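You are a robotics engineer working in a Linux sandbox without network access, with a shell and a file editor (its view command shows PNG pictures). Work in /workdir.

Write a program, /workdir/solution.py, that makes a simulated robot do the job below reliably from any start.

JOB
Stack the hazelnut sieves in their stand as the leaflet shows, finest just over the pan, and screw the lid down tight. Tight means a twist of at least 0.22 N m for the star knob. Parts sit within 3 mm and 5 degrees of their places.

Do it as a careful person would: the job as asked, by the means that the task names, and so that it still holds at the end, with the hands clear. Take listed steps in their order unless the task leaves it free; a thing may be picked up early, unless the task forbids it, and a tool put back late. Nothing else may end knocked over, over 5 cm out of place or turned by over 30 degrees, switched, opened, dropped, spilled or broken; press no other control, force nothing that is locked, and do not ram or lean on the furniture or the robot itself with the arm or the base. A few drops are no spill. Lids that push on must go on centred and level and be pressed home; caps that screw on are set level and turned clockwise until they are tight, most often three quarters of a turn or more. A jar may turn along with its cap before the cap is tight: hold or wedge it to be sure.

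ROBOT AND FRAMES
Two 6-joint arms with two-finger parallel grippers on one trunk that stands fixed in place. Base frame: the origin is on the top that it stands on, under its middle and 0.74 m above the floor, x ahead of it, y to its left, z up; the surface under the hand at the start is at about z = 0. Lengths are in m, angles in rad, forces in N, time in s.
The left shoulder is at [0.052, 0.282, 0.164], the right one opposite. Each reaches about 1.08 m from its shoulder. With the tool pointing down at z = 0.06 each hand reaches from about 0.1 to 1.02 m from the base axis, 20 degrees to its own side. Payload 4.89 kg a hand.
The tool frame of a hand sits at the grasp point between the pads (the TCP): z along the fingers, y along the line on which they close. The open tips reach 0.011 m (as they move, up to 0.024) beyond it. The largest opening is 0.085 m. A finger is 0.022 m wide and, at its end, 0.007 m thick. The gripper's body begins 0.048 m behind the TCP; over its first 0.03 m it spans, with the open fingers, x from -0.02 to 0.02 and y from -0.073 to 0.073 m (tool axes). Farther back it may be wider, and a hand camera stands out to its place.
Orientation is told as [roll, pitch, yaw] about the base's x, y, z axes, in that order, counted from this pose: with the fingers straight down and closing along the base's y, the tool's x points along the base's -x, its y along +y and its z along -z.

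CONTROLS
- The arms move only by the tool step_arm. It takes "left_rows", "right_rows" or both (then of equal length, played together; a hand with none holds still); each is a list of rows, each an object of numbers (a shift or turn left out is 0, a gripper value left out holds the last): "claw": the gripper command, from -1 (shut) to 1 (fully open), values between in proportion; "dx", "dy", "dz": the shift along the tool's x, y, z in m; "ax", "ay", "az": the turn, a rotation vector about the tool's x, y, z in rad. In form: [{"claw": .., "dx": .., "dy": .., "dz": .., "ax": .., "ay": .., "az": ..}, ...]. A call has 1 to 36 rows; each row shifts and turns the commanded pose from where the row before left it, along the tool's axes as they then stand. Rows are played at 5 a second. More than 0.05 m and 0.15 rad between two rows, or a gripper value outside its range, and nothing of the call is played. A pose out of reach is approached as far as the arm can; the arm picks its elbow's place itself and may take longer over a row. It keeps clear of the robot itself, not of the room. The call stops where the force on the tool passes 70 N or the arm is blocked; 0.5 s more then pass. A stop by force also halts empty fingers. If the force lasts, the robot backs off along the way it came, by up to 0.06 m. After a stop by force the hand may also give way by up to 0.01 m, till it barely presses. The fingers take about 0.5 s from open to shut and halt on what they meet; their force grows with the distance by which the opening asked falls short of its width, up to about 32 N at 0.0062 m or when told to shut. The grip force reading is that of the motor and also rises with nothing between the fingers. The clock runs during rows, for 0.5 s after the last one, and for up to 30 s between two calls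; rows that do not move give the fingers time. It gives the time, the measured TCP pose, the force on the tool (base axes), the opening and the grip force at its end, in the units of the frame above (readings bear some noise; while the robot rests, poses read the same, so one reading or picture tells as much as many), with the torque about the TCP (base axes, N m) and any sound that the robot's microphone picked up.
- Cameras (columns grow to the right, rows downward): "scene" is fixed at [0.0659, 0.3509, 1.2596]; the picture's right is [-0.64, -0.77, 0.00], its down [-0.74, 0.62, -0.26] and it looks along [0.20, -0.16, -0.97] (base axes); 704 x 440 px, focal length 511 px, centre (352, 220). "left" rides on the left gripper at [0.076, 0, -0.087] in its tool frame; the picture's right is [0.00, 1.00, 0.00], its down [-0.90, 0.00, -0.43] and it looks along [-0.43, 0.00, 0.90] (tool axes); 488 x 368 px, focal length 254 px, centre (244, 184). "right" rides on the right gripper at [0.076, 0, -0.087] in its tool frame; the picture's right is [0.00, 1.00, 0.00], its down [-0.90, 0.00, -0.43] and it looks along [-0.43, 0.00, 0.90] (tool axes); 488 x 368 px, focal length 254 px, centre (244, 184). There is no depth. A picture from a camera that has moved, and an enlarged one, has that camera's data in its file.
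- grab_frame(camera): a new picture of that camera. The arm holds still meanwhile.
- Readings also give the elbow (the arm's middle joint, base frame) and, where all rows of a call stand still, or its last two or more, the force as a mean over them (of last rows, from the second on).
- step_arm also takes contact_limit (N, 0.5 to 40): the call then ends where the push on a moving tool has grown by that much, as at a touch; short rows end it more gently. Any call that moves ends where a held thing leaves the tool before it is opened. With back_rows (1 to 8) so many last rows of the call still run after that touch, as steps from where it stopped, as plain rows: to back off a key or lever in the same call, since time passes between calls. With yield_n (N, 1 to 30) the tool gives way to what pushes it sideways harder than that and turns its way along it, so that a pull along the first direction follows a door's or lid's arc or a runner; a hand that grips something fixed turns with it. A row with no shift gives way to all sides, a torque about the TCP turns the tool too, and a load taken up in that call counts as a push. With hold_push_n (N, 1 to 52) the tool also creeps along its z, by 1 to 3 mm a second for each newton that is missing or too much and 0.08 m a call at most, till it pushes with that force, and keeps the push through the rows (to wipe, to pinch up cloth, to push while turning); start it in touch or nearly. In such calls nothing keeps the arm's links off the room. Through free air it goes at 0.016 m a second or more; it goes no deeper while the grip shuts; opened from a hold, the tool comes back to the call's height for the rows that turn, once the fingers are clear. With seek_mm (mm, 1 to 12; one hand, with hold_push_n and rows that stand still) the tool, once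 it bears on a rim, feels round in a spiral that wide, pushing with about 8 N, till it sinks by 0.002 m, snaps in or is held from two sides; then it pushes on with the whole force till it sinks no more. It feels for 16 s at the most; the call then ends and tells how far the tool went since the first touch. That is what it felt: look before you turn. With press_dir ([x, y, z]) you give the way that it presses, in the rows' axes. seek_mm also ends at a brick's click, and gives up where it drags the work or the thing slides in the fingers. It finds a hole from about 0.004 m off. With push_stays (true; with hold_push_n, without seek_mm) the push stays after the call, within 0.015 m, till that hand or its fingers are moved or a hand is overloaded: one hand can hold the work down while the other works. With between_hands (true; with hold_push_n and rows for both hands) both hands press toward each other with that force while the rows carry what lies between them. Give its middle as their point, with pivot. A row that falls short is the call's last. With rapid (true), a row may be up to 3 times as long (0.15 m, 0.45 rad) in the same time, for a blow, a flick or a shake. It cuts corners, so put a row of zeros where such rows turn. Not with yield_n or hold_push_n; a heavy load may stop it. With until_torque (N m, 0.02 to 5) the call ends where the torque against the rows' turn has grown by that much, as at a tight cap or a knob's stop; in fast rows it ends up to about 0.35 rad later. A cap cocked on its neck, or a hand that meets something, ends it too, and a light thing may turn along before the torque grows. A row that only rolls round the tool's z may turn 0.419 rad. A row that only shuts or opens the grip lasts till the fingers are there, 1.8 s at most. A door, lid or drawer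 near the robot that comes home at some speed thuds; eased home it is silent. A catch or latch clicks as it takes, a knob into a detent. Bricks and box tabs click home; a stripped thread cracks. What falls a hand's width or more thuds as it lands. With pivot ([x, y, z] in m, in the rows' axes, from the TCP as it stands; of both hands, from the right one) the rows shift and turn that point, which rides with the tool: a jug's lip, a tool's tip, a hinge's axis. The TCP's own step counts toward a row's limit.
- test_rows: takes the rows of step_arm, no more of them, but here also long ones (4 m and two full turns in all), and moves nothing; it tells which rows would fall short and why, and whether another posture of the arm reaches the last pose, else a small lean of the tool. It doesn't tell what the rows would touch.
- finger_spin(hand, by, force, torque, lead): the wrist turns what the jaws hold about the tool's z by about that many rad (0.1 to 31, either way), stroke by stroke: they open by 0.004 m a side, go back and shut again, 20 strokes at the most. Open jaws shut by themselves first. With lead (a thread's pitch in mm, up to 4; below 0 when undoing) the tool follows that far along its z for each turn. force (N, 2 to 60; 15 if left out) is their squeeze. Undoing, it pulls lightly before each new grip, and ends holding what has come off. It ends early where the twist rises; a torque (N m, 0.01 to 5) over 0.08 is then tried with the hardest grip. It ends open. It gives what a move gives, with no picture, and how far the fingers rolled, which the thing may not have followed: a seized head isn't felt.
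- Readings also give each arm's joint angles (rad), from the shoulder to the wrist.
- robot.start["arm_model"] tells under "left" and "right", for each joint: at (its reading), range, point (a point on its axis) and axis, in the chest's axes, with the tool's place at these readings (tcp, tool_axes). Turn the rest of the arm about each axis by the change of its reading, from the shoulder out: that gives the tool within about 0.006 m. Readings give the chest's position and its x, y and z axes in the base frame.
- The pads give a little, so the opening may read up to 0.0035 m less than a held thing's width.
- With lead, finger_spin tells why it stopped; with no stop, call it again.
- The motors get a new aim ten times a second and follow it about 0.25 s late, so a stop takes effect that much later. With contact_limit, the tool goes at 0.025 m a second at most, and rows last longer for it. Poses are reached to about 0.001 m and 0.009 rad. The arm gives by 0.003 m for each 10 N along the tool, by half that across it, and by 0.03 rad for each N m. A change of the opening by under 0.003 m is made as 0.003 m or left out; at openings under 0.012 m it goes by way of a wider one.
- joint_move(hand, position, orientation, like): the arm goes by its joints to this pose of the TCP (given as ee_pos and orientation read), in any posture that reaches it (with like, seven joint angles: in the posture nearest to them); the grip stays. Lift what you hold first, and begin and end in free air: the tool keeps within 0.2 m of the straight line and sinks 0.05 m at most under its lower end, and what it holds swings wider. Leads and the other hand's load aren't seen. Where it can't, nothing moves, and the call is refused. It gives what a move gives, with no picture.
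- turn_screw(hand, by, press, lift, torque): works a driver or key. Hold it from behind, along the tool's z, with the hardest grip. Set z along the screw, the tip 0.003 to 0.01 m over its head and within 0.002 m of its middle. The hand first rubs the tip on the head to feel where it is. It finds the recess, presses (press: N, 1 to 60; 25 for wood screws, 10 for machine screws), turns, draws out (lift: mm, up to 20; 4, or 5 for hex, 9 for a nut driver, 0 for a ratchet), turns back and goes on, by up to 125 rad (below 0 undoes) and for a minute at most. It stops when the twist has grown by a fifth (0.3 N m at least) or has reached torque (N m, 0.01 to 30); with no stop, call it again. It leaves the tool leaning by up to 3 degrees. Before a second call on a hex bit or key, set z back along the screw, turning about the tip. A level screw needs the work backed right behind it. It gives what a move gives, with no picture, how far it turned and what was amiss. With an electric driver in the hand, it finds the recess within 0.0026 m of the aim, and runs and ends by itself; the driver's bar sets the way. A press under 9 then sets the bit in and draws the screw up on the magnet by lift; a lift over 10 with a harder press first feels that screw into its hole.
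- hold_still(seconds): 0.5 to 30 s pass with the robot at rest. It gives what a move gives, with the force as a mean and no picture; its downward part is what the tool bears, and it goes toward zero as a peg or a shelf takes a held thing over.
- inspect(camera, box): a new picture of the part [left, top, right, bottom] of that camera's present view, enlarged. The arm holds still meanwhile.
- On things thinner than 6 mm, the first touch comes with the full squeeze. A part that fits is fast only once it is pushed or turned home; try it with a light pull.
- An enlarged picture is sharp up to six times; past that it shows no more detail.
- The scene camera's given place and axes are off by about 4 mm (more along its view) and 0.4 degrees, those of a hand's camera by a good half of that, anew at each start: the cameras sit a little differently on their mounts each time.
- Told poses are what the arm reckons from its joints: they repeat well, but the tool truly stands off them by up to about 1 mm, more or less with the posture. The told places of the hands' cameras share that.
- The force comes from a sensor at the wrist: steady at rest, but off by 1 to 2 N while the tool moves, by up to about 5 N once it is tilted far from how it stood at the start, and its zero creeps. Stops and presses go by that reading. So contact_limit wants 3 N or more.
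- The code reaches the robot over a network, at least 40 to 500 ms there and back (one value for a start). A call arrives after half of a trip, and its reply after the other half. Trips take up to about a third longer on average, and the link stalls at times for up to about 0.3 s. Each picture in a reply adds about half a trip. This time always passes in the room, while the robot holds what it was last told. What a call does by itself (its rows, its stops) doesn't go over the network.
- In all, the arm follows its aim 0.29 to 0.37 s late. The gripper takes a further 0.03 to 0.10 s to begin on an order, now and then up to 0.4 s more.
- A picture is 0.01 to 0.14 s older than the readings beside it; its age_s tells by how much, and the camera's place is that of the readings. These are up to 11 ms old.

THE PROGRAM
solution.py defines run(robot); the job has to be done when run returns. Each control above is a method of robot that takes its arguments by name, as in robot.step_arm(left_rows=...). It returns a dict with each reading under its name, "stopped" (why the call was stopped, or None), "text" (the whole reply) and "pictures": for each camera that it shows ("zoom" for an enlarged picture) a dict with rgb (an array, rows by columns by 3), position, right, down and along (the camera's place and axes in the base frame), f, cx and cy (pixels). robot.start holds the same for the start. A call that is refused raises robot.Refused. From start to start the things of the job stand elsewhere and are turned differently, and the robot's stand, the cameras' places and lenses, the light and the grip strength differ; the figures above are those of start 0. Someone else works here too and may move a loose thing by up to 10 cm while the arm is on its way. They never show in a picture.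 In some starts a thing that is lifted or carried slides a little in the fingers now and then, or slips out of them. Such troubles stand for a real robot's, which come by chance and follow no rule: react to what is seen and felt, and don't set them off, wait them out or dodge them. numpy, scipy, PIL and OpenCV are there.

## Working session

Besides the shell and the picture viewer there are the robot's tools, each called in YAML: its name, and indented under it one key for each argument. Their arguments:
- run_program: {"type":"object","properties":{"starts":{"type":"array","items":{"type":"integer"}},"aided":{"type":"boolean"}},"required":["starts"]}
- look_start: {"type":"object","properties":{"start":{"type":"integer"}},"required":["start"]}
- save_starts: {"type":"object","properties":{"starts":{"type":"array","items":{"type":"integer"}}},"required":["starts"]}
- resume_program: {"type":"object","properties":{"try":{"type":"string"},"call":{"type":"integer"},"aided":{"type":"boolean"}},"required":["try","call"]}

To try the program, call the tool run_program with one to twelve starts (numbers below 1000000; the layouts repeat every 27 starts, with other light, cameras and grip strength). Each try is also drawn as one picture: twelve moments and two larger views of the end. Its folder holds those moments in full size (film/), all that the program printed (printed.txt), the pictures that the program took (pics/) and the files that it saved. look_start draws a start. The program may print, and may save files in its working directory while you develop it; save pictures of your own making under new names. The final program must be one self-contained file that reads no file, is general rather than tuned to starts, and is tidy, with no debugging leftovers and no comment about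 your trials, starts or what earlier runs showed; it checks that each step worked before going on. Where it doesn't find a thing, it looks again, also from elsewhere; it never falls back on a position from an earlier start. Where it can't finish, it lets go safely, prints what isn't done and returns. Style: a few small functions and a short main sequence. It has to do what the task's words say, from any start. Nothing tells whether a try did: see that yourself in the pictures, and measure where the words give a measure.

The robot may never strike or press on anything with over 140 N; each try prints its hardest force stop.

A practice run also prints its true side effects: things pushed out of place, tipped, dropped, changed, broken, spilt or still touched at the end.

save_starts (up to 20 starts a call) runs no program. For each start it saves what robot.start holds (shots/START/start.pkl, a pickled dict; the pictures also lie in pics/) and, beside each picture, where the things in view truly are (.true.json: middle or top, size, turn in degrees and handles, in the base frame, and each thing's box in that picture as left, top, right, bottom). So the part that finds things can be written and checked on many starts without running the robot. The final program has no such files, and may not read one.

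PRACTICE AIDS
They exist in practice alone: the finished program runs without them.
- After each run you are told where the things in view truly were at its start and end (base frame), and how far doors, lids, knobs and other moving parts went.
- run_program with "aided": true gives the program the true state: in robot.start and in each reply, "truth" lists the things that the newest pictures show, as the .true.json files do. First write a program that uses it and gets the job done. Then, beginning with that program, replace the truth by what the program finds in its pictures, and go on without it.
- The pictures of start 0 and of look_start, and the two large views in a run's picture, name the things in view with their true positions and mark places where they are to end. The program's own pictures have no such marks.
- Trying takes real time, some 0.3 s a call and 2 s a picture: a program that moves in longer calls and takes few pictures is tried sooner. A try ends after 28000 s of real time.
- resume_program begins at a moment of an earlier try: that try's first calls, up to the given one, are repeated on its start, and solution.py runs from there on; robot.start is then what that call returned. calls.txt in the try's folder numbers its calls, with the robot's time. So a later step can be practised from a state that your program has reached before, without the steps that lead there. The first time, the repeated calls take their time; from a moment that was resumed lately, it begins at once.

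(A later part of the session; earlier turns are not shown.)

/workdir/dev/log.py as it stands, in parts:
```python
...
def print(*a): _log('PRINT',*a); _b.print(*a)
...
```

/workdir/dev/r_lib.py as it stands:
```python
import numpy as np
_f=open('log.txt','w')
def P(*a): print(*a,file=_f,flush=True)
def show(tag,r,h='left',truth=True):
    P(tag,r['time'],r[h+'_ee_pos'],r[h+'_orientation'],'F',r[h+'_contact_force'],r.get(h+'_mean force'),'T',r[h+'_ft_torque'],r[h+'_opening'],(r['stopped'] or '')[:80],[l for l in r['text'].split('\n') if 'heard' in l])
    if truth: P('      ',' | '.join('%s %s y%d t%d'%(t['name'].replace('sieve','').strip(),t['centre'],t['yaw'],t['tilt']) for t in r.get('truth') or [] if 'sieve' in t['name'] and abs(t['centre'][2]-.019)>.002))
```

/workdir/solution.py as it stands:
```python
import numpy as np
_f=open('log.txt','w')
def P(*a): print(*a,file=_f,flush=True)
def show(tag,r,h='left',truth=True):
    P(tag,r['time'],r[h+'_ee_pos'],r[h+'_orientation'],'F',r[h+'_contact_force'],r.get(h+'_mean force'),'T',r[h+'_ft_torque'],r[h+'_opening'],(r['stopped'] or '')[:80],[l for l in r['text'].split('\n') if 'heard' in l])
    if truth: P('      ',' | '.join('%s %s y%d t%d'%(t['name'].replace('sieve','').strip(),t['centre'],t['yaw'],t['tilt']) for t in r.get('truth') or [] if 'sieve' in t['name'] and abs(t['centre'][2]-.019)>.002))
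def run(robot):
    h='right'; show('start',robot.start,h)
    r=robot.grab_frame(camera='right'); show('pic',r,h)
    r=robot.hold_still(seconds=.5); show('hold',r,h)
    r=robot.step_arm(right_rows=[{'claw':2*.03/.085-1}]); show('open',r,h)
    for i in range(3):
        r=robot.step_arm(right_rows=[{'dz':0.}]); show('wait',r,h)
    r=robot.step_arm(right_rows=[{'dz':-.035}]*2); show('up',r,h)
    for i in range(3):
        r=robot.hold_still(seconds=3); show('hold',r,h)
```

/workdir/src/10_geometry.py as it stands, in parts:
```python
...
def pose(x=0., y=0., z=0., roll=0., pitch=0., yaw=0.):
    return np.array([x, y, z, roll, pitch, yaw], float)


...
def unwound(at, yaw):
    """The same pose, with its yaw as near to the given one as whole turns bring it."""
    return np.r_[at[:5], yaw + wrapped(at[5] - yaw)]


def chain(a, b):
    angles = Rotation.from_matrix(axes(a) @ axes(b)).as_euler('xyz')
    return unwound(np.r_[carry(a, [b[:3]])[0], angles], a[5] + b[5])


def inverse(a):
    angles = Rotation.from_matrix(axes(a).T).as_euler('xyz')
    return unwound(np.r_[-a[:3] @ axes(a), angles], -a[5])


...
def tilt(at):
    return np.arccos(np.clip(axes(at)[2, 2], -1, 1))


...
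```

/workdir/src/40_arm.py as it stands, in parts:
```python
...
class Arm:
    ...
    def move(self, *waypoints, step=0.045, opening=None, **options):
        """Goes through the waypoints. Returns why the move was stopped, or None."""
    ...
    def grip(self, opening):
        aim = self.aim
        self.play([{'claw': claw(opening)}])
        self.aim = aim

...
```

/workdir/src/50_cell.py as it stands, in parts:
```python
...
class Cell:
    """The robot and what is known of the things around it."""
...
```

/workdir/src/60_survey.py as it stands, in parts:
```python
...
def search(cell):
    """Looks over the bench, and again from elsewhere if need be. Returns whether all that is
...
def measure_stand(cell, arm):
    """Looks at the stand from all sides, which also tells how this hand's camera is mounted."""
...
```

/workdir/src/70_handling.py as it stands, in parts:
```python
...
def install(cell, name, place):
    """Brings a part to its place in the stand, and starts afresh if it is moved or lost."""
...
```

View /workdir/dev/o.png

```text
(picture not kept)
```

```bash
cd /workdir; cat runs/040*/log.txt | cut -c1-220
```

```text
start 139.6 [0.3244, -0.0138, 0.0685] [0.005, -0.002, 1.304] F [0.2, 0.0, -1.4] None T [-0.06, 0.17, -0.04] 0.0027 stopped in row 13 (right hand): the force on the tool changed by as much as was  []
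       pan [0.38, -0.029, 0.052] y-139 t1
```

```bash
cd /workdir; cat dev/r_lib.py > solution.py; cat >> solution.py <<'E'
def run(robot):
    h='right'; show('start',robot.start,h)
    r=robot.grab_frame(camera='right')
    r=robot.step_arm(right_rows=[{'claw':2*.03/.085-1}]); show('open',r,h)
    for i in range(3):
        r=robot.step_arm(right_rows=[{'dz':0.}]); show('wait',r,h)
    r=robot.step_arm(right_rows=[{'dz':-.035}]*2); show('up',r,h)
    for i in range(3):
        r=robot.hold_still(seconds=3); show('hold',r,h)
E
```

```text
(no output)
```

resume_program:
  try: "039_start136"
  call: 88
  aided: true

```text
start 136: the program ran to its end; ended at 156 s after 9 calls; force stops 0; side effects: none; picture: runs/041_start136/film.png
truly, at the start (base frame, m): sieve pan middle [0.386, -0.251, 0.02], turned 176.0 degrees; red sieve middle [0.587, -0.186, 0.02], turned -32.0 degrees; yellow sieve middle [0.476, 0.435, 0.02], turned 87.0 degrees; green sieve middle [0.124, -0.149, 0.02], turned -24.0 degrees; blue sieve middle [0.275, 0.253, 0.02], turned 127.0 degrees; sieve lid middle [0.468, 0.205, 0.019], turned -86.0 degrees; star knob middle [0.35, -0.477, 0.01], turned 150.0 degrees; star knob middle [0.219, -0.006, 0.01], turned 22.0 degrees; leaflet middle [0.7, 0.217, 0.133], turned -93.0 degrees
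truly, at the end (base frame, m): sieve pan middle [0.38, -0.03, 0.05], turned -139.0 degrees; red sieve middle [0.587, -0.186, 0.02], turned -32.0 degrees; yellow sieve middle [0.476, 0.435, 0.02], turned 87.0 degrees; blue sieve middle [0.275, 0.253, 0.02], turned 127.0 degrees; sieve lid middle [0.468, 0.205, 0.019], turned -86.0 degrees; star knob middle [0.35, -0.477, 0.01], turned 150.0 degrees; star knob middle [0.219, -0.006, 0.01], turned 22.0 degrees; leaflet middle [0.7, 0.217, 0.133], turned -93.0 degrees
```

```bash
cd /workdir; cat runs/041*/log.txt | cut -c1-220
```

```text
start 139.6 [0.3244, -0.0138, 0.0685] [0.005, -0.002, 1.304] F [0.2, 0.0, -1.4] None T [-0.06, 0.17, -0.04] 0.0027 stopped in row 13 (right hand): the force on the tool changed by as much as was  []
       pan [0.38, -0.029, 0.052] y-139 t1
open 141.0 [0.3245, -0.0138, 0.0685] [0.004, -0.002, 1.304] F [0.1, 0.1, 0.1] [0.23, 0.36, -0.02] T [-0.03, 0.01, -0.01] 0.03  []
       pan [0.38, -0.03, 0.05] y-139 t0
wait 142.1 [0.3244, -0.0138, 0.0685] [0.005, -0.002, 1.304] F [0.4, 0.4, 0.4] [0.24, 0.44, 0.25] T [-0.05, 0.07, -0.01] 0.03  []
       pan [0.38, -0.03, 0.05] y-139 t0
wait 143.1 [0.3244, -0.0138, 0.0685] [0.005, -0.002, 1.304] F [0.1, 0.6, 0.2] [0.24, 0.43, 0.28] T [-0.09, 0.04, 0.0] 0.03  []
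       pan [0.38, -0.03, 0.05] y-139 t0
wait 144.1 [0.3244, -0.0138, 0.0685] [0.005, -0.002, 1.304] F [0.1, 0.3, 0.3] [0.2, 0.42, 0.28] T [-0.05, 0.03, -0.01] 0.03  []
       pan [0.38, -0.03, 0.05] y-139 t0
up 145.3 [0.3245, -0.0132, 0.1385] [0.004, -0.003, 1.304] F [0.1, 0.4, -0.5] None T [-0.06, 0.04, -0.04] 0.03  []
       pan [0.38, -0.03, 0.05] y-139 t0
hold 149.0 [0.3244, -0.0132, 0.1383] [0.005, -0.002, 1.304] F [0.2, 0.2, -0.4] [0.36, 0.22, -0.65] T [-0.02, 0.04, -0.04] 0.03  []
       pan [0.38, -0.03, 0.05] y-139 t0
hold 152.6 [0.3244, -0.0132, 0.1383] [0.005, -0.002, 1.304] F [0.5, 0.2, -0.9] [0.36, 0.19, -0.64] T [-0.02, 0.08, -0.04] 0.03  []
       pan [0.38, -0.03, 0.05] y-139 t0
hold 156.3 [0.3244, -0.0132, 0.1383] [0.005, -0.002, 1.304] F [0.3, 0.2, -0.8] [0.38, 0.23, -0.64] T [-0.03, 0.06, -0.04] 0.03  []
       pan [0.38, -0.03, 0.05] y-139 t0
```

```bash
cd /workdir; cat > dev/main_cycle.py <<'E'
import warnings; warnings.simplefilter('ignore')
_f=open('log.txt','w')
def P(*a): print(*a,file=_f,flush=True)
np.set_printoptions(precision=4,suppress=True,linewidth=200)
_let=let_go; REL=[]
def let_go(arm):
    REL.append((arm,arm.pose.copy())); _let(arm)
def state(r):
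    t={x['name'].replace('sieve','').strip():x for x in r['truth']}
    return np.array([[*t[n]['centre'],t[n]['yaw'],t[n]['tilt']] if n in t else [np.nan]*5 for n in RINGS[:N]],float)
def run(robot):
    global N
    rng=np.random.default_rng(int(abs(robot.start['pictures']['scene']['position'][0])*1e6)); N=int(rng.choice(LEVELS))
    cell=Cell(robot); search(cell)
    for arm in cell.arms: measure_stand(cell,arm)
    for level,name in enumerate(RINGS[:N]): install(cell,name,pose(z=PLATE_TOP+level*NESTING))
    arm,h0=REL[-1]; robot.grab_frame(camera='scene'); s0=state(robot.hold_still(seconds=.5))
    if np.isnan(s0).any(): robot.grab_frame(camera=arm.name); s0=state(robot.hold_still(seconds=.5))
    seat=chain(arm.stand,pose(z=PLATE_TOP+(N-1)*NESTING)); h0[2]+=.0003; local=chain(inverse(seat),h0); P('N',N,'lean %.2f'%tilt(h0),s0.tolist())
    last={}; rd=arm.read
    def read(r): last['r']=r; return rd(r)
    arm.read=read
    def hand(psi,err=pose(),up=0.): return unwound(chain(seat+pose(z=up,yaw=psi)+err,local),h0[5])
    psi=0.; arm.go(h0,step=.005)
    for i in range(CYCLES):
        how=WAYS[rng.integers(len(WAYS))]; a=state(last['r'])
        arm.grip(0); op=arm.opening; new=rng.uniform(-.2,.2); err=pose(*rng.normal(0,.0006,2),rng.normal(0,.0006),*rng.normal(0,.005,2))
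        arm.move(hand(psi,up=.014),hand(new,err,.013),step=.005); psi=new; b=state(last['r'])
        kind,v=how
        if kind=='touch': st=arm.move(hand(psi,err,-.004),step=v[0],contact_limit=v[1])
        else: st=arm.move(hand(psi,err,v),step=.001,contact_limit=3)
        r=last['r']; c=state(r); z=arm.pose[2]-h0[2]; F=r[arm.name+'_contact_force']; op2=arm.opening
        arm.grip(.03); arm.move(hand(psi)); d=state(last['r'])
        def hop(p,q,n): return int(np.nanmax(np.r_[0,abs((q[:n,3]-p[:n,3]+180)%360-180)]))
        bad=np.nanmax(np.r_[d[:,4]/2,abs(d[:,2]-s0[:,2])/.0025])>=1
        P('C',i,str(how).replace(' ',''),'z %.1f'%(z*1000),'stop',int(bool(st))+int('passed' in (st or '')),'hops',hop(a,b,N-1),hop(b,c,N-1),hop(c,d,N-1),hop(c,d,N),'op %.1f %.1f'%(op*1000,op2*1000),'err',np.round(err[:2]*1000,1).tolist(),'yaw',d[-1,3],'BAD %s %s %s'%(b.tolist(),c.tolist(),d.tolist()) if bad else '')
        if bad: break
E
(cat src/[0-7]*.py; echo "LEVELS=(1,3,4,5); CYCLES=90; WAYS=[('touch',(.001,3)),('touch',(.0005,2)),('drop',.002),('drop',.005)]"; cat dev/main_cycle.py) > solution.py; python3 -m py_compile solution.py
```

```text
(no output)
```

run_program:
  starts: [27,28,29,30,31,32,33,34,35,36,37,38]
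  aided: true

```text
start 27: the program ran to its end; ended at 1216 s after 569 calls; force stops 0; side effects: none; picture: runs/042_start27/film.png
truly, at the start (base frame, m): sieve pan middle [0.574, -0.33, 0.02], turned -96.0 degrees; red sieve middle [0.582, -0.018, 0.02], turned -130.0 degrees; yellow sieve middle [0.373, 0.525, 0.02], turned 171.0 degrees; green sieve middle [0.236, -0.158, 0.02], turned -18.0 degrees; blue sieve middle [0.201, 0.294, 0.02], turned -142.0 degrees; sieve lid middle [0.501, 0.282, 0.019], turned -92.0 degrees; star knob middle [0.289, -0.374, 0.01], turned 140.0 degrees; star knob middle [0.441, -0.333, 0.01], turned 149.0 degrees; leaflet middle [0.703, 0.456, 0.133], turned -92.0 degrees
truly, at the end (base frame, m): sieve pan middle [0.38, 0.07, 0.05], turned -19.0 degrees; red sieve middle [0.38, 0.07, 0.082], turned -122.0 degrees; yellow sieve middle [0.38, 0.07, 0.114], turned 67.0 degrees; green sieve middle [0.236, -0.158, 0.02], turned -18.0 degrees; blue sieve middle [0.201, 0.294, 0.02], turned -142.0 degrees; sieve lid middle [0.501, 0.282, 0.019], turned -92.0 degrees; star knob middle [0.289, -0.374, 0.01], turned 140.0 degrees; star knob middle [0.441, -0.333, 0.01], turned 149.0 degrees

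start 28: the program ran to its end; ended at 961 s after 470 calls; force stops 0; side effects: none; picture: runs/042_start28/film.png
truly, at the start (base frame, m): sieve pan middle [0.386, -0.251, 0.02], turned 176.0 degrees; red sieve middle [0.587, -0.186, 0.02], turned -32.0 degrees; yellow sieve middle [0.476, 0.435, 0.02], turned 87.0 degrees; green sieve middle [0.124, -0.149, 0.02], turned -24.0 degrees; blue sieve middle [0.275, 0.253, 0.02], turned 127.0 degrees; sieve lid middle [0.468, 0.205, 0.019], turned -86.0 degrees; star knob middle [0.35, -0.477, 0.01], turned 150.0 degrees; star knob middle [0.219, -0.006, 0.01], turned 22.0 degrees; leaflet middle [0.7, 0.217, 0.133], turned -93.0 degrees
truly, at the end (base frame, m): sieve pan middle [0.384, -0.022, 0.056], turned -137.0 degrees; red sieve middle [0.382, -0.025, 0.088], turned 24.0 degrees; yellow sieve middle [0.38, -0.029, 0.12], turned -3.0 degrees; green sieve middle [0.378, -0.033, 0.152], turned -44.0 degrees; blue sieve middle [0.377, -0.037, 0.183], turned 36.0 degrees; sieve lid middle [0.468, 0.205, 0.019], turned -86.0 degrees; star knob middle [0.35, -0.477, 0.01], turned 150.0 degrees; star knob middle [0.219, -0.006, 0.01], turned 22.0 degrees; leaflet middle [0.7, 0.217, 0.133], turned -93.0 degrees

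start 29: the program ran to its end; ended at 277 s after 166 calls; force stops 0; side effects: none; picture: runs/042_start29/film.png
truly, at the start (base frame, m): sieve pan middle [0.411, -0.39, 0.02], turned -28.0 degrees; red sieve middle [0.476, -0.195, 0.02], turned 134.0 degrees; yellow sieve middle [0.411, 0.426, 0.02], turned -166.0 degrees; green sieve middle [0.206, -0.349, 0.02], turned 62.0 degrees; blue sieve middle [0.13, 0.121, 0.02], turned 144.0 degrees; sieve lid middle [0.409, 0.221, 0.019], turned 94.0 degrees; star knob middle [0.204, -0.142, 0.01], turned 22.0 degrees; star knob middle [0.26, -0.519, 0.01], turned -146.0 degrees; leaflet middle [0.661, 0.3, 0.133], turned -91.0 degrees
truly, at the end (base frame, m): sieve pan middle [0.478, -0.08, 0.02], turned 27.0 degrees; red sieve middle [0.478, -0.08, 0.052], turned 168.0 degrees; yellow sieve middle [0.346, -0.031, 0.058], turned -105.0 degrees; green sieve middle [0.206, -0.349, 0.02], turned 62.0 degrees; blue sieve middle [0.13, 0.121, 0.02], turned 144.0 degrees; sieve lid middle [0.409, 0.221, 0.019], turned 94.0 degrees; star knob middle [0.204, -0.142, 0.01], turned 22.0 degrees; star knob middle [0.26, -0.519, 0.01], turned -146.0 degrees

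start 30: the program ran to its end; ended at 163 s after 88 calls; force stops 0; side effects: none; picture: runs/042_start30/film.png
truly, at the start (base frame, m): sieve pan middle [0.417, -0.563, 0.02], turned -7.0 degrees; red sieve middle [0.651, -0.251, 0.02], turned 111.0 degrees; yellow sieve middle [0.242, 0.288, 0.02], turned -94.0 degrees; green sieve middle [0.351, -0.361, 0.02], turned -69.0 degrees; blue sieve middle [0.166, -0.07, 0.02], turned 12.0 degrees; sieve lid middle [0.489, 0.149, 0.019], turned -83.0 degrees; star knob middle [0.21, -0.432, 0.01], turned 55.0 degrees; star knob middle [0.166, -0.53, 0.01], turned -38.0 degrees
truly, at the end (base frame, m): sieve pan middle [0.381, -0.123, 0.044], turned 90.0 degrees; red sieve middle [0.651, -0.251, 0.02], turned 111.0 degrees; yellow sieve middle [0.242, 0.288, 0.02], turned -94.0 degrees; green sieve middle [0.351, -0.361, 0.02], turned -69.0 degrees; blue sieve middle [0.166, -0.07, 0.02], turned 12.0 degrees; sieve lid middle [0.489, 0.149, 0.019], turned -83.0 degrees; star knob middle [0.21, -0.432, 0.01], turned 55.0 degrees; star knob middle [0.166, -0.53, 0.01], turned -38.0 degrees; leaflet middle [0.695, 0.199, 0.133], turned -94.0 degrees

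start 31: the program ran to its end; ended at 133 s after 76 calls; force stops 0; side effects: none; picture: runs/042_start31/film.png
truly, at the start (base frame, m): sieve pan middle [0.524, -0.065, 0.02], turned -103.0 degrees; red sieve middle [0.271, -0.292, 0.02], turned 70.0 degrees; yellow sieve middle [0.406, 0.683, 0.02], turned -153.0 degrees; green sieve middle [0.235, -0.048, 0.02], turned -81.0 degrees; blue sieve middle [0.573, 0.119, 0.02], turned 53.0 degrees; sieve lid middle [0.392, 0.41, 0.019], turned 162.0 degrees; star knob middle [0.266, 0.186, 0.01], turned 15.0 degrees; star knob middle [0.441, -0.207, 0.01], turned -50.0 degrees; leaflet middle [0.659, 0.494, 0.133], turned -86.0 degrees
truly, at the end (base frame, m): sieve pan middle [0.38, 0.162, 0.056], turned -78.0 degrees; red sieve middle [0.271, -0.292, 0.02], turned 70.0 degrees; yellow sieve middle [0.406, 0.683, 0.02], turned -153.0 degrees; green sieve middle [0.235, -0.048, 0.02], turned -81.0 degrees; blue sieve middle [0.573, 0.119, 0.02], turned 53.0 degrees; sieve lid middle [0.392, 0.41, 0.019], turned 162.0 degrees; star knob middle [0.266, 0.186, 0.01], turned 15.0 degrees; star knob middle [0.441, -0.207, 0.01], turned -50.0 degrees; leaflet middle [0.659, 0.494, 0.133], turned -86.0 degrees

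start 32: the program ran to its end; ended at 1076 s after 610 calls; force stops 1, the hardest at 141 N; side effects: none; picture: runs/042_start32/film.png
truly, at the start (base frame, m): sieve pan middle [0.378, -0.38, 0.02], turned -10.0 degrees; red sieve middle [0.601, 0.048, 0.02], turned 161.0 degrees; yellow sieve middle [0.369, 0.521, 0.02], turned -143.0 degrees; green sieve middle [0.233, -0.06, 0.02], turned 123.0 degrees; blue sieve middle [0.174, 0.167, 0.02], turned -80.0 degrees; sieve lid middle [0.483, 0.315, 0.019], turned -72.0 degrees; star knob middle [0.371, -0.102, 0.01], turned 49.0 degrees; star knob middle [0.42, -0.255, 0.01], turned 78.0 degrees; leaflet middle [0.7, 0.496, 0.133], turned -93.0 degrees
truly, at the end (base frame, m): sieve pan middle [0.379, 0.12, 0.05], turned 74.0 degrees; red sieve middle [0.379, 0.12, 0.082], turned -105.0 degrees; yellow sieve middle [0.383, 0.121, 0.118], turned 139.0 degrees; green sieve middle [0.38, 0.12, 0.154], turned 94.0 degrees; blue sieve middle [0.378, 0.118, 0.186], turned -82.0 degrees; sieve lid middle [0.483, 0.315, 0.019], turned -72.0 degrees; star knob middle [0.371, -0.102, 0.01], turned 49.0 degrees; star knob middle [0.42, -0.255, 0.01], turned 78.0 degrees

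start 33: the program ran to its end; ended at 1232 s after 592 calls; force stops 0; side effects: none; picture: runs/042_start33/film.png
truly, at the start (base frame, m): sieve pan middle [0.421, -0.326, 0.02], turned 4.0 degrees; red sieve middle [0.601, -0.195, 0.02], turned -99.0 degrees; yellow sieve middle [0.446, 0.473, 0.02], turned 147.0 degrees; green sieve middle [0.251, -0.114, 0.02], turned 29.0 degrees; blue sieve middle [0.188, 0.074, 0.02], turned -118.0 degrees; sieve lid middle [0.428, 0.207, 0.019], turned -175.0 degrees; star knob middle [0.171, -0.369, 0.01], turned -125.0 degrees; star knob middle [0.259, -0.286, 0.01], turned -11.0 degrees; leaflet middle [0.703, 0.271, 0.133], turned -88.0 degrees
truly, at the end (base frame, m): sieve pan middle [0.38, 0.019, 0.05], turned 80.0 degrees; red sieve middle [0.381, 0.019, 0.082], turned -39.0 degrees; yellow sieve middle [0.38, 0.019, 0.114], turned 56.0 degrees; green sieve middle [0.381, 0.019, 0.146], turned 85.0 degrees; blue sieve middle [0.188, 0.074, 0.02], turned -118.0 degrees; sieve lid middle [0.428, 0.207, 0.019], turned -175.0 degrees; star knob middle [0.171, -0.369, 0.01], turned -125.0 degrees; star knob middle [0.259, -0.286, 0.01], turned -11.0 degrees; leaflet middle [0.703, 0.271, 0.133], turned -88.0 degrees

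start 34: the program ran to its end; ended at 134 s after 81 calls; force stops 0; side effects: sv pan is still touched; picture: runs/042_start34/film.png
truly, at the start (base frame, m): sieve pan middle [0.445, -0.354, 0.02], turned -173.0 degrees; red sieve middle [0.598, -0.039, 0.02], turned -135.0 degrees; yellow sieve middle [0.334, 0.367, 0.02], turned 180.0 degrees; green sieve middle [0.187, -0.233, 0.02], turned 85.0 degrees; blue sieve middle [0.185, 0.0, 0.02], turned -138.0 degrees; sieve lid middle [0.466, 0.181, 0.019], turned -110.0 degrees; star knob middle [0.419, -0.201, 0.01], turned 8.0 degrees; star knob middle [0.326, -0.23, 0.01], turned 98.0 degrees
truly, at the end (base frame, m): sieve pan middle [0.376, -0.026, 0.056], turned -73.0 degrees; red sieve middle [0.598, -0.039, 0.02], turned -135.0 degrees; yellow sieve middle [0.334, 0.367, 0.02], turned 180.0 degrees; green sieve middle [0.187, -0.233, 0.02], turned 85.0 degrees; blue sieve middle [0.185, 0.0, 0.02], turned -138.0 degrees; sieve lid middle [0.466, 0.181, 0.019], turned -110.0 degrees; star knob middle [0.419, -0.201, 0.01], turned 8.0 degrees; star knob middle [0.326, -0.23, 0.01], turned 98.0 degrees; leaflet middle [0.699, 0.31, 0.133], turned -86.0 degrees

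start 35: the program ran to its end; ended at 445 s after 254 calls; force stops 0; side effects: none; picture: runs/042_start35/film.png
truly, at the start (base frame, m): sieve pan middle [0.569, -0.348, 0.02], turned 8.0 degrees; red sieve middle [0.566, -0.096, 0.02], turned 106.0 degrees; yellow sieve middle [0.314, 0.412, 0.02], turned -18.0 degrees; green sieve middle [0.145, -0.067, 0.02], turned 11.0 degrees; blue sieve middle [0.17, 0.161, 0.02], turned -164.0 degrees; sieve lid middle [0.512, 0.181, 0.019], turned -93.0 degrees; star knob middle [0.475, -0.234, 0.01], turned 145.0 degrees; star knob middle [0.384, -0.449, 0.01], turned -66.0 degrees
truly, at the end (base frame, m): sieve pan middle [0.378, -0.03, 0.054], turned 77.0 degrees; red sieve middle [0.381, -0.03, 0.086], turned 158.0 degrees; yellow sieve middle [0.388, -0.028, 0.122], turned -154.0 degrees; green sieve middle [0.145, -0.067, 0.02], turned 11.0 degrees; blue sieve middle [0.17, 0.161, 0.02], turned -164.0 degrees; sieve lid middle [0.512, 0.181, 0.019], turned -93.0 degrees; star knob middle [0.475, -0.234, 0.01], turned 145.0 degrees; star knob middle [0.384, -0.449, 0.01], turned -66.0 degrees

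start 36: the program ran to its end; ended at 454 s after 285 calls; force stops 0; side effects: none; picture: runs/042_start36/film.png
truly, at the start (base frame, m): sieve pan middle [0.478, -0.265, 0.02], turned -153.0 degrees; red sieve middle [0.574, -0.018, 0.02], turned -48.0 degrees; yellow sieve middle [0.272, 0.35, 0.02], turned 44.0 degrees; green sieve middle [0.181, -0.17, 0.02], turned 57.0 degrees; blue sieve middle [0.202, 0.133, 0.02], turned 116.0 degrees; sieve lid middle [0.465, 0.247, 0.019], turned -79.0 degrees; star knob middle [0.334, -0.257, 0.01], turned -15.0 degrees; star knob middle [0.226, -0.379, 0.01], turned 74.0 degrees; leaflet middle [0.687, 0.333, 0.133], turned -91.0 degrees
truly, at the end (base frame, m): sieve pan middle [0.406, 0.038, 0.058], turned -57.0 degrees; red sieve middle [0.413, 0.042, 0.097], turned 23.0 degrees; yellow sieve middle [0.397, 0.027, 0.129], turned -40.0 degrees; green sieve middle [0.267, 0.043, 0.039], turned 100.0 degrees; blue sieve middle [0.179, 0.145, 0.02], turned 110.0 degrees; sieve lid middle [0.465, 0.247, 0.019], turned -79.0 degrees; star knob middle [0.334, -0.257, 0.01], turned -15.0 degrees; star knob middle [0.226, -0.379, 0.01], turned 74.0 degrees; leaflet middle [0.687, 0.333, 0.133], turned -91.0 degrees
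Trouble with the pan: the right arm did not arrive: stopped in row 11 (right hand): the force on the tool changed by as much as was asked; the commanded pose now lies on the row's line, as far along as the tool got.

start 37: the program ran to its end; ended at 135 s after 76 calls; force stops 0; side effects: none; picture: runs/042_start37/film.png
truly, at the start (base frame, m): sieve pan middle [0.433, -0.421, 0.02], turned -100.0 degrees; red sieve middle [0.421, -0.205, 0.02], turned -159.0 degrees; yellow sieve middle [0.423, 0.325, 0.02], turned -177.0 degrees; green sieve middle [0.143, -0.045, 0.02], turned 37.0 degrees; blue sieve middle [0.155, 0.19, 0.02], turned 129.0 degrees; sieve lid middle [0.574, 0.003, 0.019], turned -159.0 degrees; star knob middle [0.273, -0.204, 0.01], turned -38.0 degrees; star knob middle [0.287, -0.327, 0.01], turned 40.0 degrees; leaflet middle [0.655, 0.387, 0.133], turned -90.0 degrees
truly, at the end (base frame, m): sieve pan middle [0.328, 0.072, 0.055], turned 23.0 degrees; red sieve middle [0.421, -0.205, 0.02], turned -159.0 degrees; yellow sieve middle [0.423, 0.325, 0.02], turned -177.0 degrees; green sieve middle [0.143, -0.045, 0.02], turned 37.0 degrees; blue sieve middle [0.161, 0.255, 0.02], turned 127.0 degrees; sieve lid middle [0.574, 0.003, 0.019], turned -159.0 degrees; star knob middle [0.273, -0.204, 0.01], turned -38.0 degrees; star knob middle [0.287, -0.327, 0.01], turned 40.0 degrees; leaflet middle [0.655, 0.387, 0.133], turned -90.0 degrees

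start 38: the program ran to its end; ended at 135 s after 81 calls; force stops 1, the hardest at 230 N; side effects: none; picture: runs/042_start38/film.png
truly, at the start (base frame, m): sieve pan middle [0.508, -0.456, 0.02], turned -154.0 degrees; red sieve middle [0.529, -0.162, 0.02], turned -180.0 degrees; yellow sieve middle [0.296, 0.444, 0.02], turned -149.0 degrees; green sieve middle [0.247, -0.289, 0.02], turned 86.0 degrees; blue sieve middle [0.197, 0.073, 0.02], turned 78.0 degrees; sieve lid middle [0.482, 0.171, 0.019], turned -73.0 degrees; star knob middle [0.372, -0.306, 0.01], turned -91.0 degrees; star knob middle [0.489, -0.327, 0.01], turned -163.0 degrees
truly, at the end (base frame, m): sieve pan middle [0.39, -0.041, 0.051], turned -80.0 degrees; red sieve middle [0.529, -0.162, 0.02], turned -180.0 degrees; yellow sieve middle [0.296, 0.444, 0.02], turned -149.0 degrees; green sieve middle [0.247, -0.289, 0.02], turned 86.0 degrees; blue sieve middle [0.197, 0.073, 0.02], turned 78.0 degrees; sieve lid middle [0.482, 0.171, 0.019], turned -73.0 degrees; star knob middle [0.372, -0.306, 0.01], turned -91.0 degrees; star knob middle [0.489, -0.327, 0.01], turned -163.0 degrees; leaflet middle [0.688, 0.18, 0.133], turned -92.0 degrees
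```

```bash
cd /workdir; ls; ls runs | tail -30; wc -l src/*.py; cat dev/main_cycle.py
```

```text
__pycache__
dev
pics
runs
shots
solution.py
src
src_bak1
start0
036_start87
036_start90
037_start111
038_start130
039_start120
039_start124
039_start135
039_start136
039_start140
039_start143
039_start145
039_start146
039_start149
039_start150
039_start152
039_start87
040_start136
041_start136
042_start27
042_start28
042_start29
042_start30
042_start31
042_start32
042_start33
042_start34
042_start35
042_start36
042_start37
042_start38
   15 src/00_head.py
   77 src/10_geometry.py
   62 src/20_parts.py
  171 src/30_vision.py
  151 src/40_arm.py
  129 src/50_cell.py
  109 src/60_survey.py
  236 src/70_handling.py
   71 src/80_main.py
 1021 total
import warnings; warnings.simplefilter('ignore')
_f=open('log.txt','w')
def P(*a): print(*a,file=_f,flush=True)
np.set_printoptions(precision=4,suppress=True,linewidth=200)
_let=let_go; REL=[]
def let_go(arm):
    REL.append((arm,arm.pose.copy())); _let(arm)
def state(r):
    t={x['name'].replace('sieve','').strip():x for x in r['truth']}
    return np.array([[*t[n]['centre'],t[n]['yaw'],t[n]['tilt']] if n in t else [np.nan]*5 for n in RINGS[:N]],float)
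def run(robot):
    global N
    rng=np.random.default_rng(int(abs(robot.start['pictures']['scene']['position'][0])*1e6)); N=int(rng.choice(LEVELS))
    cell=Cell(robot); search(cell)
    for arm in cell.arms: measure_stand(cell,arm)
    for level,name in enumerate(RINGS[:N]): install(cell,name,pose(z=PLATE_TOP+level*NESTING))
    arm,h0=REL[-1]; robot.grab_frame(camera='scene'); s0=state(robot.hold_still(seconds=.5))
    if np.isnan(s0).any(): robot.grab_frame(camera=arm.name); s0=state(robot.hold_still(seconds=.5))
    seat=chain(arm.stand,pose(z=PLATE_TOP+(N-1)*NESTING)); h0[2]+=.0003; local=chain(inverse(seat),h0); P('N',N,'lean %.2f'%tilt(h0),s0.tolist())
    last={}; rd=arm.read
    def read(r): last['r']=r; return rd(r)
    arm.read=read
    def hand(psi,err=pose(),up=0.): return unwound(chain(seat+pose(z=up,yaw=psi)+err,local),h0[5])
    psi=0.; arm.go(h0,step=.005)
    for i in range(CYCLES):
        how=WAYS[rng.integers(len(WAYS))]; a=state(last['r'])
        arm.grip(0); op=arm.opening; new=rng.uniform(-.2,.2); err=pose(*rng.normal(0,.0006,2),rng.normal(0,.0006),*rng.normal(0,.005,2))
        arm.move(hand(psi,up=.014),hand(new,err,.013),step=.005); psi=new; b=state(last['r'])
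        kind,v=how
        if kind=='touch': st=arm.move(hand(psi,err,-.004),step=v[0],contact_limit=v[1])
        else: st=arm.move(hand(psi,err,v),step=.001,contact_limit=3)
        r=last['r']; c=state(r); z=arm.pose[2]-h0[2]; F=r[arm.name+'_contact_force']; op2=arm.opening
        arm.grip(.03); arm.move(hand(psi)); d=state(last['r'])
        def hop(p,q,n): return int(np.nanmax(np.r_[0,abs((q[:n,3]-p[:n,3]+180)%360-180)]))
        bad=np.nanmax(np.r_[d[:,4]/2,abs(d[:,2]-s0[:,2])/.0025])>=1
        P('C',i,str(how).replace(' ',''),'z %.1f'%(z*1000),'stop',int(bool(st))+int('passed' in (st or '')),'hops',hop(a,b,N-1),hop(b,c,N-1),hop(c,d,N-1),hop(c,d,N),'op %.1f %.1f'%(op*1000,op2*1000),'err',np.round(err[:2]*1000,1).tolist(),'yaw',d[-1,3],'BAD %s %s %s'%(b.tolist(),c.tolist(),d.tolist()) if bad else '')
        if bad: break
```

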